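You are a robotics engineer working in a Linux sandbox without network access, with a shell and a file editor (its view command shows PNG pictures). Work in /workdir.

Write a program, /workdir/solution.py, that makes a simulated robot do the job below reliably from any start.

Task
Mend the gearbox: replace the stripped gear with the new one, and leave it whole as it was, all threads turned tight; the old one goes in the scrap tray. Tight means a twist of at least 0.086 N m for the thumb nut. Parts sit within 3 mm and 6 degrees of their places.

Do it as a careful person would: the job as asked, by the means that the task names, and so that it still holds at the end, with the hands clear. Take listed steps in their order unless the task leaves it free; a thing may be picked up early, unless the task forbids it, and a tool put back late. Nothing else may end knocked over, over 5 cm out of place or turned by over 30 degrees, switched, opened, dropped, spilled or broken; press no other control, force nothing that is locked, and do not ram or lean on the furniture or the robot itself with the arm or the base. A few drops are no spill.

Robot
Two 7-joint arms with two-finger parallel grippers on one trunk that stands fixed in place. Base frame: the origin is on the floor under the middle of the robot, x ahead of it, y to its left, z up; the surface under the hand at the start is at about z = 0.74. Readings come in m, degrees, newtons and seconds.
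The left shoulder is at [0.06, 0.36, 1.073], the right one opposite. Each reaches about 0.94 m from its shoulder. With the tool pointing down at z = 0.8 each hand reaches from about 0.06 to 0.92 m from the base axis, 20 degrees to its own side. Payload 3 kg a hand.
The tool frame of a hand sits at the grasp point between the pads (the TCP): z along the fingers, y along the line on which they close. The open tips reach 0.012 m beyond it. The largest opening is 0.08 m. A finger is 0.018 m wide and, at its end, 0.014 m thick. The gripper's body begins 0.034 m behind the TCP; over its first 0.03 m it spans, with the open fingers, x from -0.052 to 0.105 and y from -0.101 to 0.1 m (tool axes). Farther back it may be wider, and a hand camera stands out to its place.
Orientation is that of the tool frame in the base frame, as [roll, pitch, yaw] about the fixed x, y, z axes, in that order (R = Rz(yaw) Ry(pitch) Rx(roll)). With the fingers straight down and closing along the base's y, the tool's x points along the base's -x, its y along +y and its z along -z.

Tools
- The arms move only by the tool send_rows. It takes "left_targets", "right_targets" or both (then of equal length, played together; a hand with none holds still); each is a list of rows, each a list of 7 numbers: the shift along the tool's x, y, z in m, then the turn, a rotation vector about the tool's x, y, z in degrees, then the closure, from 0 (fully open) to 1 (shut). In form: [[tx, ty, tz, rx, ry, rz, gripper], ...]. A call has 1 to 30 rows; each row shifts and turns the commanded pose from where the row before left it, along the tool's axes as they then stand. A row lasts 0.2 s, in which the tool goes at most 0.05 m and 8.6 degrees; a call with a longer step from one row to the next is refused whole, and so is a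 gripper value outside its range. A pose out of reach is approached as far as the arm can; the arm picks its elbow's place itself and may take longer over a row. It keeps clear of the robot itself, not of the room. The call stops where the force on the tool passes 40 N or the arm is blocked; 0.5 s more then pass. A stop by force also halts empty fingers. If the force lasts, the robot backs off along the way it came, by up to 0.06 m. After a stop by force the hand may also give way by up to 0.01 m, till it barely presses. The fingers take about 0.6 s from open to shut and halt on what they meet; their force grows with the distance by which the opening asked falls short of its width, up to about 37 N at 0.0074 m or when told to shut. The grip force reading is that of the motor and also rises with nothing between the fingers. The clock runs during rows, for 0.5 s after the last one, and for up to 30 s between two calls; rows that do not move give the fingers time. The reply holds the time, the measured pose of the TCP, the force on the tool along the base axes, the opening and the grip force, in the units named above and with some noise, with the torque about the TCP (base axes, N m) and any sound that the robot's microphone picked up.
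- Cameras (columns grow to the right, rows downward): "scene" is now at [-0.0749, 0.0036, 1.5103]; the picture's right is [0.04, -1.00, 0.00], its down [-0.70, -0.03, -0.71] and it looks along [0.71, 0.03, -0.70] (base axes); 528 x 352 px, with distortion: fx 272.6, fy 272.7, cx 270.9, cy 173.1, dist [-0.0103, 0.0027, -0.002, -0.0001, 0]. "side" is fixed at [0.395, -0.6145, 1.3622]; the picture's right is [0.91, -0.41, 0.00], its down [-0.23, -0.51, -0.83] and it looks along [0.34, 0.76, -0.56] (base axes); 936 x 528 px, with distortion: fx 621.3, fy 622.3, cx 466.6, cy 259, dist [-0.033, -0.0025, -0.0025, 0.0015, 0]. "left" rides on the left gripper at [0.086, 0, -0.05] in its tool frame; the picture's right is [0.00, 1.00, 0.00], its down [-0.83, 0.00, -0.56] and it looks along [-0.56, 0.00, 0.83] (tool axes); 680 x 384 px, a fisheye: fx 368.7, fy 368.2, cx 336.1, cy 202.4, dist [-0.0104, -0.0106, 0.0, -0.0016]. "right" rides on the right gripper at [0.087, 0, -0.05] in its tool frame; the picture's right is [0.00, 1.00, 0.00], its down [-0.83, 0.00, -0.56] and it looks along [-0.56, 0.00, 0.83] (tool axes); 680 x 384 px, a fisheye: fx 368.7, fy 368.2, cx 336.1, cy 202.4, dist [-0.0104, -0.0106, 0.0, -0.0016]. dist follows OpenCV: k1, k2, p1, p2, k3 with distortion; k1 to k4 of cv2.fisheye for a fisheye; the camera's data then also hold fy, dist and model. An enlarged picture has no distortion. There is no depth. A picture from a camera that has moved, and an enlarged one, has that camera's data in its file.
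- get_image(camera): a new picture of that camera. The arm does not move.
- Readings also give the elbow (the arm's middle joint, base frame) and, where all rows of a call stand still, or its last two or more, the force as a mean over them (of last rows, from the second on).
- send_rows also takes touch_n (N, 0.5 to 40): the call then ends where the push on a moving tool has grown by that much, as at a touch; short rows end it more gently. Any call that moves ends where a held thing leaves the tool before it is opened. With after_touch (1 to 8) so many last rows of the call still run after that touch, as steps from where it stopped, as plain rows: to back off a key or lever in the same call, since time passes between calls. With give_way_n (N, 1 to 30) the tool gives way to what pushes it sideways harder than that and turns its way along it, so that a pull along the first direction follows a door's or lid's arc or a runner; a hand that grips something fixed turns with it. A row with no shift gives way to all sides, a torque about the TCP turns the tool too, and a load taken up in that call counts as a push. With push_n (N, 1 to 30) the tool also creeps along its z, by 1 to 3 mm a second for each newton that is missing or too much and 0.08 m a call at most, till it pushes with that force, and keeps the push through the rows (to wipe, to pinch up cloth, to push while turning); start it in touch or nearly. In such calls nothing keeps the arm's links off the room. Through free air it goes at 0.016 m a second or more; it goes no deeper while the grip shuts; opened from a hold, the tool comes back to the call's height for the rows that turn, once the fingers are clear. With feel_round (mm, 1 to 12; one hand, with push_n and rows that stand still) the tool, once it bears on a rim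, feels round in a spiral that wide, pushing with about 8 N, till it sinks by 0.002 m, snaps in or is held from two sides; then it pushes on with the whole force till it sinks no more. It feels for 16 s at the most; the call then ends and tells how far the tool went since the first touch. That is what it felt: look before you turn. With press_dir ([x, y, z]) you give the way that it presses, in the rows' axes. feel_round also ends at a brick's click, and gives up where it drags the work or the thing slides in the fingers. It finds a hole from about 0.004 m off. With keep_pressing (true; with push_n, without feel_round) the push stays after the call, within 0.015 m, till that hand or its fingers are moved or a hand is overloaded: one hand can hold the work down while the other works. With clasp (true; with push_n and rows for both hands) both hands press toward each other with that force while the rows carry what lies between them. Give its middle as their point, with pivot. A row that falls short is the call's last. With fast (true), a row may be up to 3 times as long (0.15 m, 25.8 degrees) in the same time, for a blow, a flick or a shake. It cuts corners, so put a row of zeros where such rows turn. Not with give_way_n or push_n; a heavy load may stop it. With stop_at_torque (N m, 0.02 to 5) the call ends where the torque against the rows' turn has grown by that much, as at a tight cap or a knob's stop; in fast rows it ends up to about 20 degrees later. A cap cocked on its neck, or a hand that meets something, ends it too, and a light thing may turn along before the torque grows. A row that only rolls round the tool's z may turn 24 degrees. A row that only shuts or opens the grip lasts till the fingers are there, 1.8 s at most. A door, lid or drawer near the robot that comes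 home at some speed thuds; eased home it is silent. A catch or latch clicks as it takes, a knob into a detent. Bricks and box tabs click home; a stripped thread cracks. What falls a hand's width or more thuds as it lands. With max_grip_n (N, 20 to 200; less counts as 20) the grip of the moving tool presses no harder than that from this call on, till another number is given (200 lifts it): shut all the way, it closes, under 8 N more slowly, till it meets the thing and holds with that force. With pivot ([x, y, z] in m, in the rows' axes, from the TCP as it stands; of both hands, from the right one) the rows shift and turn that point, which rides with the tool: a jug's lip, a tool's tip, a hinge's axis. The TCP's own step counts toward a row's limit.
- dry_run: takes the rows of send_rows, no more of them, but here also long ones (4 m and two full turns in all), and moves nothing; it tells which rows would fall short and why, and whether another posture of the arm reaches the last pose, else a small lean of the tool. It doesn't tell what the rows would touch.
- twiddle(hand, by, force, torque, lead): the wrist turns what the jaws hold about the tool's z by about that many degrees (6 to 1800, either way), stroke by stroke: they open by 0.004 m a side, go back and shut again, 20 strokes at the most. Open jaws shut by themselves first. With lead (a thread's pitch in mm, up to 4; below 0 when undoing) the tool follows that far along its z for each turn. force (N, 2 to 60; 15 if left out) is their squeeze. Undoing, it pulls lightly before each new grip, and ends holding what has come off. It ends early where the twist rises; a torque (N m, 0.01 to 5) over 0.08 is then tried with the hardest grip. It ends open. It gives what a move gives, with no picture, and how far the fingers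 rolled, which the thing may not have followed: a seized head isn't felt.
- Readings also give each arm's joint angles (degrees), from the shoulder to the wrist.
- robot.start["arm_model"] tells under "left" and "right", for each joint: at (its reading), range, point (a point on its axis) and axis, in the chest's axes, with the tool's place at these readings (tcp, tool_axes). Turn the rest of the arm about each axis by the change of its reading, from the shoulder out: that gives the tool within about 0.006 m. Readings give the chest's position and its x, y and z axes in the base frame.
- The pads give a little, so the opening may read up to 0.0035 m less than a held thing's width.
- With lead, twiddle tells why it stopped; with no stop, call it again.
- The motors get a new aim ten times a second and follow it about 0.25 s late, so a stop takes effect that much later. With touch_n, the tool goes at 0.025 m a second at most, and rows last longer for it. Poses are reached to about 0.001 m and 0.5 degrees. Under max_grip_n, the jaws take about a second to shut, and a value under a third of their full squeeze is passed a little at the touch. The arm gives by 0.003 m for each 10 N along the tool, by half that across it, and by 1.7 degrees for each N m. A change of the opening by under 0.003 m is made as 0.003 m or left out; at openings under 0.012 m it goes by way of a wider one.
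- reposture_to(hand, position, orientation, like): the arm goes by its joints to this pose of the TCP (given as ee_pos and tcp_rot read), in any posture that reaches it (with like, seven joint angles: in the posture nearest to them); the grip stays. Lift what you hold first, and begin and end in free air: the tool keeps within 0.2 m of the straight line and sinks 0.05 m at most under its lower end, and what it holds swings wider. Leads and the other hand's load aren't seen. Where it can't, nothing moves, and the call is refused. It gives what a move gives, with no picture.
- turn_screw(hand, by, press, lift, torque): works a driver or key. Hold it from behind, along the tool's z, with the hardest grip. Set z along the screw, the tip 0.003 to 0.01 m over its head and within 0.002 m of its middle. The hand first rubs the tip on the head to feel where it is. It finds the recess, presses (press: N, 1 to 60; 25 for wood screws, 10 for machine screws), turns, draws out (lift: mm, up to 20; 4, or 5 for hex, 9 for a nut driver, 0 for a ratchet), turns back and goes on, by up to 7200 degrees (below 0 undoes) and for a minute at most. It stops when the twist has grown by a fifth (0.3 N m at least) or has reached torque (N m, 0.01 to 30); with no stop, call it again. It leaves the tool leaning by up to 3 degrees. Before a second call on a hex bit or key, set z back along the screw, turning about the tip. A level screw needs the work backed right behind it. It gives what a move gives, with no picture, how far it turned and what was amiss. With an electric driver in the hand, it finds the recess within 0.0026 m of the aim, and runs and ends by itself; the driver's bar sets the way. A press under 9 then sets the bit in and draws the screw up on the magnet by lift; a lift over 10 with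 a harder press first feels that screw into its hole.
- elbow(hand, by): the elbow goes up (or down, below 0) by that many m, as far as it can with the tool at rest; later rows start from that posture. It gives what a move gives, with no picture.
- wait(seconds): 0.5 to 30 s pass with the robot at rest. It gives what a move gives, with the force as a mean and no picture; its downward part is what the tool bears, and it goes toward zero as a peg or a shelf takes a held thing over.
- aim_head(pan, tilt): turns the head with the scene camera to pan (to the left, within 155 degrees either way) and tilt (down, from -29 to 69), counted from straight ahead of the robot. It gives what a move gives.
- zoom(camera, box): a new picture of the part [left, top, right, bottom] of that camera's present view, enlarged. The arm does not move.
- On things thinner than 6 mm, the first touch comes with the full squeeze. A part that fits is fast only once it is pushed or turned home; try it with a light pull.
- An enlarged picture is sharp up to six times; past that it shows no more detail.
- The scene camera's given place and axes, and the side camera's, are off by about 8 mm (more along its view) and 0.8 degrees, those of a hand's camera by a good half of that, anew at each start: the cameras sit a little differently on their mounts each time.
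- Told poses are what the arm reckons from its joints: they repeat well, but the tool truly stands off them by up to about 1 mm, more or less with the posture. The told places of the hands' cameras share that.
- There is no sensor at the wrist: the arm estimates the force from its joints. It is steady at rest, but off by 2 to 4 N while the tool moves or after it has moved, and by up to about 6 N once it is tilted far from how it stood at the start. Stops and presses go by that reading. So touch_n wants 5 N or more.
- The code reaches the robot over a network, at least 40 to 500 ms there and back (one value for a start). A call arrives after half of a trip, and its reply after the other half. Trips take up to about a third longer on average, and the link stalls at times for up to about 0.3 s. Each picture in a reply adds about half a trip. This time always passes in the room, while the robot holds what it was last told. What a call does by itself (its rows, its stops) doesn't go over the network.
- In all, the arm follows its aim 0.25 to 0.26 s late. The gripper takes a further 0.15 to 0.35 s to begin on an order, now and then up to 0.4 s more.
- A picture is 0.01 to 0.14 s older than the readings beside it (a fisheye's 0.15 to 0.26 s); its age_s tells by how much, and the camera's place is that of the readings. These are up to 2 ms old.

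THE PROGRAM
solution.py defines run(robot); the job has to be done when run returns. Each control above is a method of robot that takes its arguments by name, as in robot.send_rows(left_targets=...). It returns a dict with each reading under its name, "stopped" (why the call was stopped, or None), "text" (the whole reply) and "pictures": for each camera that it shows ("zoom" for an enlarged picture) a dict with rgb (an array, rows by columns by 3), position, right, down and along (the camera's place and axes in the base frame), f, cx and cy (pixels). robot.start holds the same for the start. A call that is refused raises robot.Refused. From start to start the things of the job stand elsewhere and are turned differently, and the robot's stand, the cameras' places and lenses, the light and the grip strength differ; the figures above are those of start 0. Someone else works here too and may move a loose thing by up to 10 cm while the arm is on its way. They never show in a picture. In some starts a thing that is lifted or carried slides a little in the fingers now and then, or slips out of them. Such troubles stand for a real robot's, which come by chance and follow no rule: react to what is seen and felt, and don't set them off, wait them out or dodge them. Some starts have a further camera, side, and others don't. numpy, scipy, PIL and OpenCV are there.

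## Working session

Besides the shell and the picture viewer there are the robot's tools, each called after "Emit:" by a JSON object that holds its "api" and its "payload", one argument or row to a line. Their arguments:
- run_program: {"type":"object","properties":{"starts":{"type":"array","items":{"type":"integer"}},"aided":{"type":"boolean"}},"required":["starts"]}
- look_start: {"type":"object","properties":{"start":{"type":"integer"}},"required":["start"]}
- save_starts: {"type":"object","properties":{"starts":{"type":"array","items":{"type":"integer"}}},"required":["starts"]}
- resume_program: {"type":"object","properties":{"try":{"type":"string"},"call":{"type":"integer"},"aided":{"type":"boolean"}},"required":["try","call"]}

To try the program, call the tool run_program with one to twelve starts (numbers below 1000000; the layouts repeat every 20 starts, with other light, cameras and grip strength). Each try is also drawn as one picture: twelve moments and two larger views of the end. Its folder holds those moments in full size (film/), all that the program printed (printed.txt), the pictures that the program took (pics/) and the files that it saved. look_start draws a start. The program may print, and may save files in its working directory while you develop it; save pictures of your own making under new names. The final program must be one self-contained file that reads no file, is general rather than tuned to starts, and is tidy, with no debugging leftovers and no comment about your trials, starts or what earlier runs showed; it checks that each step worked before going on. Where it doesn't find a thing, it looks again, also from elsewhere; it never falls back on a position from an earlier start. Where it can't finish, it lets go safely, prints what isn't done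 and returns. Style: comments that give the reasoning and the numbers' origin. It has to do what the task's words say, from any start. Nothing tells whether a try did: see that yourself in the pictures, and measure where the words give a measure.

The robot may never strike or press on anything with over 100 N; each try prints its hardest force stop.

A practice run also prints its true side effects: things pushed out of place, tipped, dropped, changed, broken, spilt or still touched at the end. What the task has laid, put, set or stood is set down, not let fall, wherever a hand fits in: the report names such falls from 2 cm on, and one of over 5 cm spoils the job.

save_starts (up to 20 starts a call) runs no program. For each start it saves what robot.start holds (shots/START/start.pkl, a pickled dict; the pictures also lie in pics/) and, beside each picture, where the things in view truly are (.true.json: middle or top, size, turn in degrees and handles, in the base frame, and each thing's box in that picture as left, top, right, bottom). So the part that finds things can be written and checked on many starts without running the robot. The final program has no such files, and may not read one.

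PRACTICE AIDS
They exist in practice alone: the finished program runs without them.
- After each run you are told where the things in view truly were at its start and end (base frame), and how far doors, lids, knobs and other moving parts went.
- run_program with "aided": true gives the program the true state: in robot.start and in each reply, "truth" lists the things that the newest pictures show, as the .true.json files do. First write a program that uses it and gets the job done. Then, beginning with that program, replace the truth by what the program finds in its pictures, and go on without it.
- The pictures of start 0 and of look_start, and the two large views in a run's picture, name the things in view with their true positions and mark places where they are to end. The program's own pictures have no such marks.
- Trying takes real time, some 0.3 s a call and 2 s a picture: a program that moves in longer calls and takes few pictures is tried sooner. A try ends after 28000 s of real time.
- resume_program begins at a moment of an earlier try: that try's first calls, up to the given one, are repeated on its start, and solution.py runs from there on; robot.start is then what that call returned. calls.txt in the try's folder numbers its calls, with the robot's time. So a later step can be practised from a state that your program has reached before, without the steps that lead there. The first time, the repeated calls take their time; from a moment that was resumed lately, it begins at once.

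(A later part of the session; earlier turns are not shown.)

Emit:
{"api": "run_program", "payload": {
  "starts": [400,401,402,403,404,405,409,410,411,417,418,419],
  "aided": true
}}

```text
start 400: the program ran to its end; ended at 1067 s after 437 calls; force stops 0; side effects: none; picture: runs/051_start400/film.png
truly, at the start (base frame, m): new gear middle [0.648, 0.153, 0.754], turned 41.0 degrees; gearbox cover middle [0.692, 0.004, 0.829], turned -90.0 degrees; thumb nut middle [0.692, 0.057, 0.852], turned -90.0 degrees; thumb nut middle [0.692, -0.049, 0.852], turned -90.0 degrees; scrap tray top [0.644, -0.179, 0.744], turned 100.0 degrees; scrap tray middle [0.644, -0.179, 0.751], turned -80.0 degrees; inner ring middle [0.68, -0.306, 0.753], turned -90.0 degrees; rear rim half middle [0.68, -0.399, 0.773], turned -90.0 degrees; crawler tyre middle [0.81, -0.351, 0.76], turned -90.0 degrees
truly, at the end (base frame, m): new gear middle [0.692, 0.013, 0.819], turned 32.0 degrees; gearbox cover middle [0.693, 0.004, 0.829], turned -90.0 degrees; thumb nut middle [0.692, 0.057, 0.852], turned -52.0 degrees; thumb nut middle [0.692, -0.049, 0.852], turned -8.0 degrees; stripped gear middle [0.645, -0.178, 0.758], turned -90.0 degrees; scrap tray top [0.644, -0.179, 0.744], turned 100.0 degrees; spot lamp middle [0.592, 0.59, 0.765], turned -90.0 degrees; spot lamp middle [0.592, 0.54, 0.765], turned -90.0 degrees
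The gearbox is mended.

start 401: the program ran to its end; ended at 976 s after 428 calls; force stops 1, the hardest at 40 N; side effects: none; picture: runs/051_start401/film.png
truly, at the start (base frame, m): new gear middle [0.526, 0.13, 0.754], turned 110.0 degrees; gearbox cover middle [0.592, -0.096, 0.829], turned -90.0 degrees; thumb nut middle [0.592, -0.043, 0.852], turned -90.0 degrees; thumb nut middle [0.592, -0.149, 0.852], turned -90.0 degrees; scrap tray top [0.627, -0.258, 0.744], turned 92.0 degrees; inner ring middle [0.58, -0.406, 0.753], turned -90.0 degrees; model jerry can middle [0.559, 0.394, 0.772], turned -90.0 degrees; spot lamp middle [0.492, 0.39, 0.765], turned -90.0 degrees; scrap tray middle [0.627, -0.258, 0.751], turned -88.0 degrees; cooler lid middle [0.637, 0.415, 0.755], turned -90.0 degrees; rear rim half middle [0.58, -0.499, 0.773], turned -90.0 degrees; spot lamp middle [0.492, 0.44, 0.765], turned -90.0 degrees; model fire extinguisher middle [0.719, 0.425, 0.772], turned -90.0 degrees; model jerry can middle [0.559, 0.462, 0.772], turned -90.0 degrees; crawler tyre middle [0.71, -0.451, 0.76], turned -90.0 degrees
truly, at the end (base frame, m): new gear middle [0.592, -0.087, 0.819], turned 94.0 degrees; gearbox cover middle [0.593, -0.096, 0.829], turned -90.0 degrees; thumb nut middle [0.592, -0.043, 0.852], turned -4.0 degrees; thumb nut middle [0.592, -0.149, 0.852], turned -12.0 degrees; stripped gear middle [0.627, -0.257, 0.758], turned -90.0 degrees; scrap tray top [0.627, -0.258, 0.744], turned 92.0 degrees; spot lamp middle [0.492, 0.49, 0.765], turned -90.0 degrees; model jerry can middle [0.559, 0.53, 0.772], turned -90.0 degrees; spot lamp middle [0.492, 0.44, 0.765], turned -90.0 degrees; model jerry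 can middle [0.559, 0.462, 0.772], turned -90.0 degrees; spot lamp middle [0.492, 0.39, 0.765], turned -90.0 degrees
The gearbox is mended.

start 402: the program ran to its end; ended at 932 s after 413 calls; force stops 1, the hardest at 40 N; side effects: none; picture: runs/051_start402/film.png
truly, at the start (base frame, m): new gear middle [0.628, 0.126, 0.754], turned 131.0 degrees; gearbox cover middle [0.592, -0.046, 0.829], turned -90.0 degrees; thumb nut middle [0.592, 0.007, 0.852], turned -90.0 degrees; thumb nut middle [0.592, -0.099, 0.852], turned -90.0 degrees; scrap tray top [0.598, -0.222, 0.744], turned 74.0 degrees; scrap tray middle [0.598, -0.222, 0.751], turned -106.0 degrees; inner ring middle [0.58, -0.356, 0.753], turned -90.0 degrees; model jerry can middle [0.559, 0.444, 0.772], turned -90.0 degrees; crawler tyre middle [0.71, -0.401, 0.76], turned -90.0 degrees; spot lamp middle [0.492, 0.44, 0.765], turned -90.0 degrees; rear rim half middle [0.58, -0.449, 0.773], turned -90.0 degrees; cooler lid middle [0.637, 0.465, 0.755], turned -90.0 degrees
truly, at the end (base frame, m): new gear middle [0.592, -0.037, 0.819], turned 120.0 degrees; gearbox cover middle [0.593, -0.046, 0.829], turned -90.0 degrees; thumb nut middle [0.592, 0.007, 0.852], turned 6.0 degrees; thumb nut middle [0.592, -0.099, 0.852], turned -22.0 degrees; stripped gear middle [0.597, -0.22, 0.758], turned -90.0 degrees; scrap tray top [0.598, -0.222, 0.744], turned 74.0 degrees; spot lamp middle [0.492, 0.54, 0.765], turned -90.0 degrees; spot lamp middle [0.492, 0.49, 0.765], turned -90.0 degrees; model jerry can middle [0.559, 0.58, 0.772], turned -90.0 degrees; spot lamp middle [0.492, 0.44, 0.765], turned -90.0 degrees; model jerry can middle [0.559, 0.512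, 0.772], turned -90.0 degrees
The gearbox is mended.

start 403: the program ran to its end; ended at 931 s after 415 calls; force stops 0; side effects: none; picture: runs/051_start403/film.png
truly, at the start (base frame, m): new gear middle [0.465, 0.129, 0.754], turned 35.0 degrees; gearbox cover middle [0.592, 0.004, 0.829], turned -90.0 degrees; thumb nut middle [0.592, 0.057, 0.852], turned -90.0 degrees; thumb nut middle [0.592, -0.049, 0.852], turned -90.0 degrees; scrap tray top [0.592, -0.185, 0.744], turned 17.0 degrees; inner ring middle [0.58, -0.306, 0.753], turned -90.0 degrees; scrap tray middle [0.592, -0.185, 0.751], turned -163.0 degrees; rear rim half middle [0.58, -0.399, 0.773], turned -90.0 degrees; crawler tyre middle [0.71, -0.351, 0.76], turned -90.0 degrees; gearbox leaflet middle [0.81, 0.055, 0.873], turned -93.0 degrees; model jerry can middle [0.559, 0.494, 0.772], turned -90.0 degrees; spot lamp middle [0.492, 0.49, 0.765], turned -90.0 degrees
truly, at the end (base frame, m): new gear middle [0.592, 0.013, 0.819], turned 35.0 degrees; gearbox cover middle [0.591, 0.004, 0.829], turned -90.0 degrees; thumb nut middle [0.592, 0.057, 0.852], turned -52.0 degrees; thumb nut middle [0.592, -0.049, 0.852], turned -5.0 degrees; stripped gear middle [0.59, -0.186, 0.758], turned -90.0 degrees; scrap tray top [0.592, -0.185, 0.744], turned 17.0 degrees; spot lamp middle [0.492, 0.59, 0.765], turned -90.0 degrees; spot lamp middle [0.492, 0.54, 0.765], turned -90.0 degrees; spot lamp middle [0.492, 0.49, 0.765], turned -90.0 degrees; model jerry can middle [0.559, 0.63, 0.772], turned -90.0 degrees; model jerry can middle [0.559, 0.562, 0.772], turned -90.0 degrees; model jerry can middle [0.559, 0.494, 0.772], turned -90.0 degrees
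The gearbox is mended.

start 404: the program ran to its end; ended at 923 s after 417 calls; force stops 0; side effects: none; picture: runs/051_start404/film.png
truly, at the start (base frame, m): new gear middle [0.689, 0.104, 0.754], turned -144.0 degrees; gearbox cover middle [0.592, 0.054, 0.829], turned -90.0 degrees; thumb nut middle [0.592, 0.107, 0.852], turned -90.0 degrees; thumb nut middle [0.592, 0.001, 0.852], turned -90.0 degrees; scrap tray top [0.622, -0.145, 0.744], turned -27.0 degrees; inner ring middle [0.58, -0.256, 0.753], turned -90.0 degrees; scrap tray middle [0.622, -0.145, 0.751], turned 153.0 degrees; rear rim half middle [0.58, -0.349, 0.773], turned -90.0 degrees; crawler tyre middle [0.71, -0.301, 0.76], turned -90.0 degrees; spot lamp middle [0.492, 0.54, 0.765], turned -90.0 degrees; model jerry can middle [0.559, 0.544, 0.772], turned -90.0 degrees; spot lamp middle [0.492, 0.59, 0.765], turned -90.0 degrees
truly, at the end (base frame, m): new gear middle [0.592, 0.063, 0.819], turned -106.0 degrees; gearbox cover middle [0.592, 0.054, 0.829], turned -90.0 degrees; thumb nut middle [0.592, 0.107, 0.852], turned -55.0 degrees; thumb nut middle [0.592, 0.001, 0.852], turned -11.0 degrees; stripped gear middle [0.622, -0.147, 0.758], turned -90.0 degrees; scrap tray top [0.622, -0.145, 0.744], turned -27.0 degrees; spot lamp middle [0.492, 0.64, 0.765], turned -90.0 degrees; spot lamp middle [0.492, 0.59, 0.765], turned -90.0 degrees; spot lamp middle [0.492, 0.54, 0.765], turned -90.0 degrees; model jerry can middle [0.559, 0.68, 0.772], turned -90.0 degrees; model jerry can middle [0.559, 0.612, 0.772], turned -90.0 degrees; model jerry can middle [0.559, 0.544, 0.772], turned -90.0 degrees
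The gearbox is mended.

start 405: the program ran to its end; ended at 926 s after 439 calls; force stops 0; side effects: none; picture: runs/051_start405/film.png
truly, at the start (base frame, m): new gear middle [0.666, 0.059, 0.754], turned 112.0 degrees; gearbox cover middle [0.592, 0.054, 0.829], turned -90.0 degrees; thumb nut middle [0.592, 0.107, 0.852], turned -90.0 degrees; thumb nut middle [0.592, 0.001, 0.852], turned -90.0 degrees; scrap tray top [0.621, -0.103, 0.744], turned 19.0 degrees; inner ring middle [0.58, -0.256, 0.753], turned -90.0 degrees; crawler tyre middle [0.71, -0.301, 0.76], turned -90.0 degrees; scrap tray middle [0.621, -0.103, 0.751], turned -161.0 degrees; rear rim half middle [0.58, -0.349, 0.773], turned -90.0 degrees; front rim half middle [0.71, -0.441, 0.75], turned -90.0 degrees; model jerry can middle [0.559, 0.544, 0.772], turned -90.0 degrees; spot lamp middle [0.492, 0.54, 0.765], turned -90.0 degrees; spot lamp middle [0.492, 0.59, 0.765], turned -90.0 degrees; cooler lid middle [0.637, 0.565, 0.755], turned -90.0 degrees; gearbox leaflet middle [0.821, 0.142, 0.873], turned -93.0 degrees; model jerry can middle [0.559, 0.612, 0.772], turned -90.0 degrees
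truly, at the end (base frame, m): new gear middle [0.592, 0.063, 0.819], turned 5.0 degrees; gearbox cover middle [0.592, 0.054, 0.829], turned -90.0 degrees; thumb nut middle [0.592, 0.107, 0.852], turned -56.0 degrees; thumb nut middle [0.592, 0.001, 0.852], turned -56.0 degrees; stripped gear middle [0.622, -0.105, 0.758], turned -90.0 degrees; scrap tray top [0.621, -0.103, 0.744], turned 19.0 degrees; spot lamp middle [0.492, 0.64, 0.765], turned -90.0 degrees; spot lamp middle [0.492, 0.59, 0.765], turned -90.0 degrees; spot lamp middle [0.492, 0.54, 0.765], turned -90.0 degrees; model jerry can middle [0.559, 0.68, 0.772], turned -90.0 degrees; model jerry can middle [0.559, 0.612, 0.772], turned -90.0 degrees; model jerry can middle [0.559, 0.544, 0.772], turned -90.0 degrees
The gearbox is mended.

start 409: the program ran to its end; ended at 971 s after 438 calls; force stops 0; side effects: none; picture: runs/051_start409/film.png
truly, at the start (base frame, m): new gear middle [0.587, 0.106, 0.754], turned 62.0 degrees; gearbox cover middle [0.742, 0.104, 0.829], turned -90.0 degrees; thumb nut middle [0.742, 0.157, 0.852], turned -90.0 degrees; thumb nut middle [0.742, 0.051, 0.852], turned -90.0 degrees; scrap tray top [0.688, -0.076, 0.744], turned 99.0 degrees; inner ring middle [0.73, -0.206, 0.753], turned -90.0 degrees; scrap tray middle [0.688, -0.076, 0.751], turned -81.0 degrees; rear rim half middle [0.73, -0.299, 0.773], turned -90.0 degrees
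truly, at the end (base frame, m): new gear middle [0.742, 0.113, 0.819], turned 58.0 degrees; gearbox cover middle [0.741, 0.104, 0.829], turned -90.0 degrees; thumb nut middle [0.742, 0.157, 0.852], turned -54.0 degrees; thumb nut middle [0.742, 0.051, 0.852], turned -62.0 degrees; stripped gear middle [0.686, -0.078, 0.758], turned -90.0 degrees; scrap tray top [0.688, -0.076, 0.744], turned 99.0 degrees
Setback: the fingers did not get the output gear free.
The gearbox is mended.

start 410: the program ran to its end; ended at 961 s after 423 calls; force stops 0; side effects: none; picture: runs/051_start410/film.png
truly, at the start (base frame, m): new gear middle [0.49, 0.147, 0.754], turned -74.0 degrees; gearbox cover middle [0.692, 0.054, 0.829], turned -90.0 degrees; thumb nut middle [0.692, 0.107, 0.852], turned -90.0 degrees; thumb nut middle [0.692, 0.001, 0.852], turned -90.0 degrees; scrap tray top [0.581, -0.057, 0.744], turned 114.0 degrees; spot lamp middle [0.592, 0.54, 0.765], turned -90.0 degrees; model jerry can middle [0.659, 0.544, 0.772], turned -90.0 degrees; scrap tray middle [0.581, -0.057, 0.751], turned -66.0 degrees; inner ring middle [0.68, -0.256, 0.753], turned -90.0 degrees; spot lamp middle [0.592, 0.59, 0.765], turned -90.0 degrees; model jerry can middle [0.659, 0.612, 0.772], turned -90.0 degrees; cooler lid middle [0.737, 0.565, 0.755], turned -90.0 degrees; rear rim half middle [0.68, -0.349, 0.773], turned -90.0 degrees; spot lamp middle [0.592, 0.64, 0.765], turned -90.0 degrees; model fire extinguisher middle [0.819, 0.575, 0.772], turned -90.0 degrees
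truly, at the end (base frame, m): new gear middle [0.692, 0.063, 0.819], turned -77.0 degrees; gearbox cover middle [0.692, 0.055, 0.829], turned -90.0 degrees; thumb nut middle [0.692, 0.107, 0.852], turned -50.0 degrees; thumb nut middle [0.692, 0.001, 0.852], turned -66.0 degrees; stripped gear middle [0.581, -0.058, 0.758], turned -90.0 degrees; scrap tray top [0.581, -0.057, 0.744], turned 114.0 degrees; spot lamp middle [0.592, 0.64, 0.765], turned -90.0 degrees; spot lamp middle [0.592, 0.59, 0.765], turned -90.0 degrees; spot lamp middle [0.592, 0.54, 0.765], turned -90.0 degrees
The gearbox is mended.

start 411: the program ran to its end; ended at 916 s after 408 calls; force stops 0; side effects: none; picture: runs/051_start411/film.png
truly, at the start (base frame, m): new gear middle [0.67, -0.038, 0.754], turned -20.0 degrees; gearbox cover middle [0.692, 0.104, 0.829], turned -90.0 degrees; thumb nut middle [0.692, 0.157, 0.852], turned -90.0 degrees; thumb nut middle [0.692, 0.051, 0.852], turned -90.0 degrees; scrap tray top [0.653, 0.292, 0.744], turned -46.0 degrees; inner ring middle [0.68, -0.206, 0.753], turned -90.0 degrees; scrap tray middle [0.653, 0.292, 0.751], turned 134.0 degrees; rear rim half middle [0.68, -0.299, 0.773], turned -90.0 degrees
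truly, at the end (base frame, m): new gear middle [0.692, 0.113, 0.819], turned -32.0 degrees; gearbox cover middle [0.691, 0.104, 0.829], turned -90.0 degrees; thumb nut middle [0.692, 0.157, 0.852], turned -63.0 degrees; thumb nut middle [0.692, 0.051, 0.852], turned -63.0 degrees; stripped gear middle [0.652, 0.291, 0.758], turned -90.0 degrees; scrap tray top [0.653, 0.292, 0.744], turned -46.0 degrees; spot lamp middle [0.592, 0.64, 0.765], turned -90.0 degrees; spot lamp middle [0.592, 0.69, 0.765], turned -90.0 degrees; spot lamp middle [0.592, 0.59, 0.765], turned -90.0 degrees
The gearbox is mended.

start 417: the program ran to its end; ended at 1082 s after 429 calls; force stops 0; side effects: none; picture: runs/051_start417/film.png
truly, at the start (base frame, m): new gear middle [0.64, 0.202, 0.754], turned -25.0 degrees; gearbox cover middle [0.642, 0.054, 0.829], turned -90.0 degrees; thumb nut middle [0.642, 0.107, 0.852], turned -90.0 degrees; thumb nut middle [0.642, 0.001, 0.852], turned -90.0 degrees; scrap tray top [0.681, -0.15, 0.744], turned 78.0 degrees; inner ring middle [0.63, -0.256, 0.753], turned -90.0 degrees; rear rim half middle [0.63, -0.349, 0.773], turned -90.0 degrees; crawler tyre middle [0.76, -0.301, 0.76], turned -90.0 degrees; scrap tray middle [0.681, -0.15, 0.751], turned -102.0 degrees; model jerry can middle [0.609, 0.544, 0.772], turned -90.0 degrees; spot lamp middle [0.542, 0.54, 0.765], turned -90.0 degrees; front rim half middle [0.76, -0.441, 0.75], turned -90.0 degrees
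truly, at the end (base frame, m): new gear middle [0.642, 0.063, 0.819], turned -43.0 degrees; gearbox cover middle [0.642, 0.054, 0.829], turned -90.0 degrees; thumb nut middle [0.642, 0.107, 0.852], turned -51.0 degrees; thumb nut middle [0.642, 0.001, 0.852], turned -55.0 degrees; stripped gear middle [0.681, -0.148, 0.758], turned -90.0 degrees; scrap tray top [0.681, -0.15, 0.744], turned 78.0 degrees; spot lamp middle [0.542, 0.64, 0.765], turned -90.0 degrees; spot lamp middle [0.542, 0.59, 0.765], turned -90.0 degrees; spot lamp middle [0.542, 0.54, 0.765], turned -90.0 degrees; model jerry can middle [0.609, 0.68, 0.772], turned -90.0 degrees; model jerry can middle [0.609, 0.612, 0.772], turned -90.0 degrees; model jerry can middle [0.609, 0.544, 0.772], turned -90.0 degrees
The gearbox is mended.

start 418: the program ran to its end; ended at 1120 s after 437 calls; force stops 0; side effects: none; picture: runs/051_start418/film.png
truly, at the start (base frame, m): new gear middle [0.702, 0.193, 0.754], turned 137.0 degrees; gearbox cover middle [0.742, 0.004, 0.829], turned -90.0 degrees; thumb nut middle [0.742, 0.057, 0.852], turned -90.0 degrees; thumb nut middle [0.742, -0.049, 0.852], turned -90.0 degrees; scrap tray top [0.629, -0.136, 0.744], turned 96.0 degrees; scrap tray middle [0.629, -0.136, 0.751], turned -84.0 degrees; inner ring middle [0.73, -0.306, 0.753], turned -90.0 degrees; rear rim half middle [0.73, -0.399, 0.773], turned -90.0 degrees
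truly, at the end (base frame, m): new gear middle [0.742, 0.013, 0.819], turned 122.0 degrees; gearbox cover middle [0.743, 0.003, 0.829], turned -90.0 degrees; thumb nut middle [0.742, 0.057, 0.852], turned -45.0 degrees; thumb nut middle [0.742, -0.049, 0.852], turned -14.0 degrees; stripped gear middle [0.629, -0.137, 0.758], turned -90.0 degrees; scrap tray top [0.629, -0.136, 0.744], turned 96.0 degrees
The gearbox is mended.

start 419: the program ran to its end; ended at 1134 s after 440 calls; force stops 0; side effects: none; picture: runs/051_start419/film.png
truly, at the start (base frame, m): new gear middle [0.555, 0.288, 0.754], turned -160.0 degrees; gearbox cover middle [0.592, 0.054, 0.829], turned -90.0 degrees; thumb nut middle [0.592, 0.107, 0.852], turned -90.0 degrees; thumb nut middle [0.592, 0.001, 0.852], turned -90.0 degrees; scrap tray top [0.64, -0.127, 0.744], turned -33.0 degrees; crawler tyre middle [0.71, -0.301, 0.76], turned -90.0 degrees; inner ring middle [0.58, -0.256, 0.753], turned -90.0 degrees; rear rim half middle [0.58, -0.349, 0.773], turned -90.0 degrees; scrap tray middle [0.64, -0.127, 0.751], turned 147.0 degrees; front rim half middle [0.71, -0.441, 0.75], turned -90.0 degrees; model jerry can middle [0.559, 0.544, 0.772], turned -90.0 degrees; spot lamp middle [0.492, 0.54, 0.765], turned -90.0 degrees; cooler lid middle [0.637, 0.565, 0.755], turned -90.0 degrees; spot lamp middle [0.492, 0.59, 0.765], turned -90.0 degrees; model jerry can middle [0.559, 0.612, 0.772], turned -90.0 degrees; wheel leaflet middle [0.931, -0.471, 0.873], turned -90.0 degrees
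truly, at the end (base frame, m): new gear middle [0.592, 0.063, 0.819], turned 178.0 degrees; gearbox cover middle [0.592, 0.053, 0.829], turned -90.0 degrees; thumb nut middle [0.592, 0.107, 0.852], turned -57.0 degrees; thumb nut middle [0.592, 0.001, 0.852], turned -42.0 degrees; stripped gear middle [0.641, -0.127, 0.758], turned -90.0 degrees; scrap tray top [0.64, -0.127, 0.744], turned -33.0 degrees; spot lamp middle [0.492, 0.64, 0.765], turned -90.0 degrees; spot lamp middle [0.492, 0.59, 0.765], turned -90.0 degrees; spot lamp middle [0.492, 0.54, 0.765], turned -90.0 degrees; model jerry can middle [0.559, 0.68, 0.772], turned -90.0 degrees; model jerry can middle [0.559, 0.612, 0.772], turned -90.0 degrees; model jerry can middle [0.559, 0.544, 0.772], turned -90.0 degrees
Setback: the output gear has slipped out of the fingers.
Setback: the fingers did not get the cover free.
The gearbox is mended.
```

```bash
cd /workdir && grep -h SWEEP runs/051_start*/log.txt | head -30; ls runs | tail -20; cat mk.sh; cat dev/sweep.py
```

```text
SWEEP ['left', 37.5, -98.0, 17.0, [0.05, -0.04, -0.06, -0.03, 0.01, 0.03, -0.03, 0.0, 0.06, 0.04, 0.02, 0.1, 0.01, 0.0, 0.12, 0.03, 0.05, 0.09, 0.03, 0.13, 0.11, 0.04, 0.0, 0.04, 0.0, 0.06, 0.04, 0.05, 0.07, 0.1, 0.17, 0.15, 0.2, 0.29, 0.33, 0.35, 0.26, 0.3, 0.29, 0.38, 0.43, 0.22, 0.26, 0.18]]
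SWEEP ['left', 37.9, -88.0, 22.0, [-0.01, 0.04, 0.2, 0.27, 0.05, 0.12, 0.02, 0.14, 0.08, 0.09, 0.07, 0.05, 0.05, -0.01, 0.07, -0.03, 0.06, 0.18, 0.16, 0.21, 0.16, 0.24, 0.18, 0.15, 0.13, 0.21, 0.26, 0.18, 0.28, 0.35, 0.28, 0.37, 0.32, 0.31, 0.2, 0.34, 0.41, 0.37, 0.4, 0.47, 0.27, 0.3, 0.27, 0.25]]
SWEEP ['right', 29.9, -90.0, 16.0, [0.08, 0.0, -0.02, 0.07, -0.01, 0.12, 0.13, -0.02, 0.02, 0.1, 0.1, -0.09, 0.06, 0.06, 0.05, 0.06, 0.13, 0.07, 0.09, -0.04, 0.14, 0.03, 0.02, 0.01, 0.03, 0.06, 0.21, 0.04, 0.0, 0.19, 0.15, 0.11, 0.06, 0.28, -0.03, 0.27, 0.17, 0.36, 0.19, 0.32, 0.36, 0.31, 0.31, 0.12]]
SWEEP ['right', 29.4, -90.0, 16.0, [-0.01, 0.01, -0.01, -0.02, 0.0, 0.06, -0.05, 0.0, 0.07, -0.02, 0.0, 0.13, 0.01, 0.06, 0.04, 0.14, 0.03, 0.02, 0.13, 0.22, 0.1, 0.18, 0.07, 0.24, 0.13, 0.04, 0.01, -0.19, -0.1, 0.07, 0.05, -0.11, 0.04, 0.03, -0.01, 0.19, 0.08, 0.23, 0.14, 0.28, 0.29, 0.44, 0.39, 0.28]]
SWEEP ['left', 33.8, -78.0, 18.0, [0.19, 0.26, 0.01, 0.32, 0.16, 0.31, 0.03, 0.16, 0.26, 0.07, 0.1, 0.26, 0.24, 0.16, 0.14, 0.14, 0.29, 0.23, 0.25, 0.38, 0.43, 0.14, 0.31, 0.4, 0.51, 0.35, 0.31, 0.35, 0.15, 0.33, 0.35, 0.49, 0.5, 0.41, 0.31, 0.48, 0.41, 0.25, -0.09, 0.24, 0.12, 0.11, -0.03, -0.08]]
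SWEEP ['left', 34.4, -95.0, 19.0, [0.38, 0.16, 0.3, 0.26, 0.26, 0.16, 0.23, 0.46, 0.18, 0.12, 0.11, 0.24, 0.29, 0.16, 0.21, 0.11, 0.09, 0.11, 0.16, 0.22, 0.23, 0.12, 0.26, 0.32, 0.19, 0.22, 0.13, 0.1, 0.19, 0.15, 0.32, 0.37, 0.3, 0.41, 0.35, 0.4, 0.49, 0.49, 0.21, 0.4, 0.54, 0.49, 0.38, 0.3]]
SWEEP ['left', 39.1, -87.0, 25.0, [-0.1, 0.0, -0.11, 0.06, 0.02, 0.1, -0.09, -0.11, 0.02, 0.08, -0.03, 0.03, 0.03, -0.17, -0.17, 0.12, 0.14, -0.05, 0.04, 0.02, -0.13, -0.18, 0.18, -0.01, 0.08, 0.11, 0.19, 0.17, 0.09, 0.16, 0.14, 0.07, 0.35, 0.37, 0.26, 0.31, 0.3, 0.17, 0.17, 0.17, 0.3, 0.18, 0.26, 0.23]]
SWEEP ['left', 39.2, -76.0, 27.0, [0.03, 0.0, 0.08, -0.22, -0.09, -0.11, -0.04, -0.06, 0.0, 0.05, -0.17, -0.03, -0.25, -0.1, -0.08, -0.11, -0.11, 0.01, -0.15, -0.07, -0.15, 0.02, -0.09, -0.15, -0.08, -0.09, 0.07, 0.22, 0.21, 0.24, 0.3, 0.38, 0.4, 0.5, 0.46, 0.52, 0.07, 0.1, 0.1, 0.09, 0.06, -0.04, 0.08, -0.11]]
SWEEP ['left', 38.9, -93.0, 25.0, [0.02, 0.01, 0.01, 0.04, 0.07, 0.02, 0.01, 0.04, 0.09, 0.19, 0.14, 0.05, 0.08, 0.05, 0.03, 0.11, 0.02, 0.06, 0.0, 0.02, 0.06, -0.01, 0.1, 0.09, 0.19, 0.22, 0.12, 0.04, 0.14, 0.06, 0.1, 0.17, 0.18, 0.19, 0.26, 0.24, 0.25, 0.29, 0.32, 0.37, 0.42, 0.36, 0.43, 0.46]]
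SWEEP ['left', 39.5, -90.0, 22.0, [-0.06, -0.15, -0.1, -0.13, -0.12, -0.02, 0.04, 0.05, 0.07, 0.03, 0.04, -0.06, -0.01, 0.0, 0.01, -0.04, 0.01, 0.11, 0.17, 0.25, 0.22, 0.26, 0.23, 0.25, 0.27, 0.2, 0.33, 0.29, 0.36, 0.22, 0.18, 0.23, 0.3, 0.19, 0.3, 0.26, 0.35, 0.34, 0.23, 0.21, 0.25, 0.25, 0.3, 0.29]]
SWEEP ['left', 33.8, -92.0, 21.0, [0.23, 0.22, 0.14, 0.11, 0.12, 0.17, 0.22, 0.28, 0.2, 0.28, 0.19, 0.22, 0.2, 0.16, 0.2, 0.16, 0.1, 0.07, 0.29, 0.25, 0.16, 0.15, 0.05, 0.16, 0.32, 0.15, 0.18, 0.27, 0.19, 0.28, 0.32, 0.34, 0.27, 0.37, 0.39, 0.45, 0.5, 0.49, 0.47, 0.62, 0.5, 0.43, 0.43, 0.45]]
SWEEP ['left', 34.3, -89.0, 23.0, [0.09, 0.19, 0.17, 0.18, 0.19, 0.26, 0.18, 0.19, 0.22, 0.22, 0.23, 0.27, 0.09, 0.21, 0.17, 0.2, 0.18, 0.16, 0.27, 0.32, 0.2, 0.2, 0.15, 0.31, 0.2, 0.29, 0.37, 0.38, 0.35, 0.44, 0.34, 0.34, 0.31, 0.32, 0.66, 0.54, 0.5, 0.46, 0.52, 0.48, 0.42, 0.52, 0.41, 0.31]]
SWEEP ['left', 39.0, -90.0, 19.0, [0.19, 0.2, 0.0, -0.04, 0.08, 0.17, 0.24, 0.16, 0.07, 0.07, 0.22, 0.22, 0.18, 0.09, 0.08, -0.01, 0.0, 0.04, 0.06, 0.08, 0.21, 0.06, 0.03, 0.29, 0.34, 0.28, 0.14, 0.0, 0.11, -0.04, 0.11, 0.23, 0.28, 0.18, 0.17, 0.12, 0.23, 0.24, 0.36, 0.42, 0.47, 0.44, 0.39, 0.27]]
SWEEP ['left', 38.1, -90.0, 20.0, [0.0, 0.04, 0.02, 0.05, 0.05, 0.06, 0.16, 0.14, 0.25, 0.19, 0.17, 0.11, 0.14, 0.2, 0.2, 0.19, 0.23, 0.13, 0.09, 0.3, 0.08, 0.02, 0.04, 0.04, 0.21, 0.03, 0.16, 0.26, 0.17, 0.2, 0.27, 0.18, 0.18, 0.29, 0.23, 0.33, 0.26, 0.23, 0.37, 0.32, 0.21, 0.39, 0.67, 0.55]]
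SWEEP ['left', 32.0, -91.0, 12.0, [-0.09, 0.12, 0.04, -0.07, 0.02, -0.03, -0.08, -0.01, 0.09, 0.03, -0.01, 0.02, 0.15, 0.06, 0.02, 0.07, -0.02, -0.15, -0.02, 0.04, 0.12, 0.1, 0.01, -0.16, 0.15, 0.02, 0.15, 0.13, 0.08, 0.19, 0.15, 0.09, 0.16, 0.21, 0.19, 0.16, 0.26, 0.37, 0.32, 0.19, 0.37, 0.2, 0.24, 0.32]]
SWEEP ['left', 32.0, -64.0, 18.0, [0.26, 0.01, -0.07, 0.03, -0.04, 0.03, 0.09, 0.18, -0.11, 0.08, 0.0, 0.09, 0.01, 0.15, 0.07, 0.22, 0.1, 0.07, 0.09, 0.21, 0.33, 0.15, 0.2, 0.3, 0.24, 0.45, 0.29, 0.17, 0.29, 0.2, 0.22, 0.19, 0.05, 0.09, 0.3, 0.21, 0.06, 0.07, -0.01, -0.12, -0.04, 0.1, 0.13, 0.29]]
SWEEP ['left', 39.3, -69.0, 23.0, [0.0, 0.04, -0.01, -0.06, 0.04, 0.02, 0.0, 0.03, -0.04, 0.21, 0.11, 0.23, -0.08, 0.11, -0.01, 0.05, 0.11, 0.1, -0.05, 0.19, 0.08, 0.12, 0.14, 0.25, 0.18, 0.16, 0.36, 0.37, 0.53, 0.54, 0.42, 0.5, 0.22, 0.22, 0.11, 0.24, 0.12, 0.12, 0.27, 0.1, 0.09, -0.08, -0.03, -0.16]]
SWEEP ['left', 39.8, -90.0, 24.0, [-0.02, -0.01, -0.04, -0.06, -0.13, 0.1, 0.1, 0.02, -0.14, -0.01, -0.02, -0.03, -0.03, 0.05, -0.11, -0.02, -0.04, 0.09, -0.12, -0.07, 0.07, -0.05, -0.03, 0.09, 0.01, 0.1, 0.04, 0.0, 0.01, -0.14, 0.18, 0.08, -0.03, 0.12, 0.11, 0.23, 0.2, 0.26, 0.2, 0.25, 0.24, 0.38, 0.23, 0.25]]
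SWEEP ['left', 38.3, -97.0, 19.0, [-0.08, 0.01, 0.02, -0.02, -0.05, 0.02, 0.02, -0.01, -0.06, -0.02, 0.11, 0.02, -0.04, 0.03, 0.06, 0.0, 0.06, 0.01, 0.01, -0.01, 0.01, -0.01, 0.0, 0.09, 0.12, 0.01, 0.01, 0.05, 0.05, 0.09, 0.1, 0.17, 0.2, 0.07, 0.28, 0.27, 0.31, 0.41, 0.29, 0.24, 0.39, 0.27, 0.25, 0.28]]
SWEEP ['left', 37.9, -90.0, 23.0, [-0.06, 0.05, 0.06, 0.03, 0.01, 0.04, 0.01, 0.05, 0.01, 0.04, 0.04, 0.01, 0.08, 0.07, 0.11, 0.03, 0.0, -0.05, 0.1, 0.04, 0.02, 0.03, 0.08, 0.19, 0.17, 0.16, 0.22, 0.24, 0.23, 0.27, 0.17, 0.2, 0.27, 0.3, 0.34, 0.36, 0.29, 0.54, 0.38, 0.31, 0.27, 0.18, 0.2, 0.17]]
SWEEP ['left', 28.2, -91.0, 9.0, [-0.05, -0.01, -0.02, -0.02, -0.03, -0.06, -0.06, -0.08, -0.12, -0.03, -0.02, -0.04, 0.11, 0.18, 0.22, 0.19, 0.1, 0.03, -0.11, -0.05, -0.05, 0.02, 0.0, 0.14, 0.13, 0.17, 0.18, 0.07, 0.07, 0.1, 0.13, 0.06, 0.17, 0.15, 0.19, 0.13, 0.16, 0.1, 0.03, 0.12, 0.19, 0.17, 0.05, 0.11]]
SWEEP ['right', 28.3, -65.0, 18.0, [0.18, 0.12, 0.11, 0.03, 0.09, 0.08, 0.18, 0.18, 0.1, 0.13, 0.17, 0.16, 0.16, 0.06, 0.12, 0.18, 0.26, 0.25, 0.33, 0.46, 0.37, 0.39, 0.35, 0.36, 0.4, 0.45, 0.51, 0.56, 0.47, 0.51, 0.25, 0.35, 0.38, 0.4, 0.21, 0.19, 0.18, 0.15, 0.13, 0.18, 0.09, 0.17, 0.34, 0.37]]
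SWEEP ['left', 36.0, -63.0, 13.0, [0.03, -0.06, -0.19, -0.1, -0.05, -0.05, -0.06, -0.07, 0.04, 0.0, -0.03, 0.06, -0.01, -0.05, -0.03, 0.03, 0.0, 0.11, 0.09, 0.12, 0.11, 0.1, 0.01, 0.21, 0.37, 0.31, 0.13, 0.26, 0.21, 0.14, 0.0, 0.02, -0.04, 0.17, 0.01, -0.06, -0.2, -0.19, -0.18, 0.01, 0.06, 0.08, 0.13, 0.16]]
SWEEP ['left', 35.9, -77.0, 21.0, [-0.07, -0.07, -0.01, -0.19, -0.19, -0.1, -0.1, -0.07, -0.1, -0.12, -0.07, -0.01, 0.03, 0.01, -0.03, -0.04, -0.04, 0.01, -0.01, 0.05, 0.07, 0.1, 0.16, 0.14, 0.17, 0.13, 0.09, 0.1, 0.14, 0.16, 0.17, 0.26, 0.13, 0.19, 0.16, 0.26, 0.25, 0.13, 0.16, 0.14, 0.01, 0.09, 0.04, -0.09]]
043_start335
044_start326
045_start326
046_start326
047_start325
048_start325
049_start325
050_start325
051_start400
051_start401
051_start402
051_start403
051_start404
051_start405
051_start409
051_start410
051_start411
051_start417
051_start418
051_start419
#!/bin/bash
# ./mk.sh -> final build; ./mk.sh dev [extra.py] -> with logging hook
cd /workdir; cat src/a_head.py src/b_vision.py src/c_arm.py src/d_job.py > solution.py
if [ -n "$1" ]; then cat dev/hook.py $2 >> solution.py; fi
python -m py_compile solution.py


def experiment(job):
    job.mend(); r = job.robot; r.cap = 1e9
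    for nut in job.nuts:
        xy = nut.pose.middle; z = job.table + NUT.seat + NUT.grip
        job.use(xy); arm = job.arm
        def yaw():
            T = [t for t in r.get_image(camera=arm.name)["truth"] if t["name"] == "thumb nut" and distance(t["centre"], xy) < 0.01]
            return T[0]["yaw"] if T else np.nan
        arm.set_gap(0.028); job.travel(xy, z + 0.025, arm.middle_yaw(xy)); arm.feel(raised(xy, z))
        a = yaw()
        arm.send([[*STILL, 1]], max_grip_n=200); force = float(arm.read("grasp_force")); arm.send([[0, 0, 0, 0, 0, -10]] * 9)
        b = nearest(a - yaw(), 0); out = []
        for k in range(44):
            arm.send([[0, 0, 0, 0, 0, 3]]); out.append(float(arm.read("ft_torque")[2]))
        r.note("SWEEP", [arm.name, force, b, nearest(a - yaw(), 0), out])
        arm.open(0.028); job.rise()
    job.retire()
```

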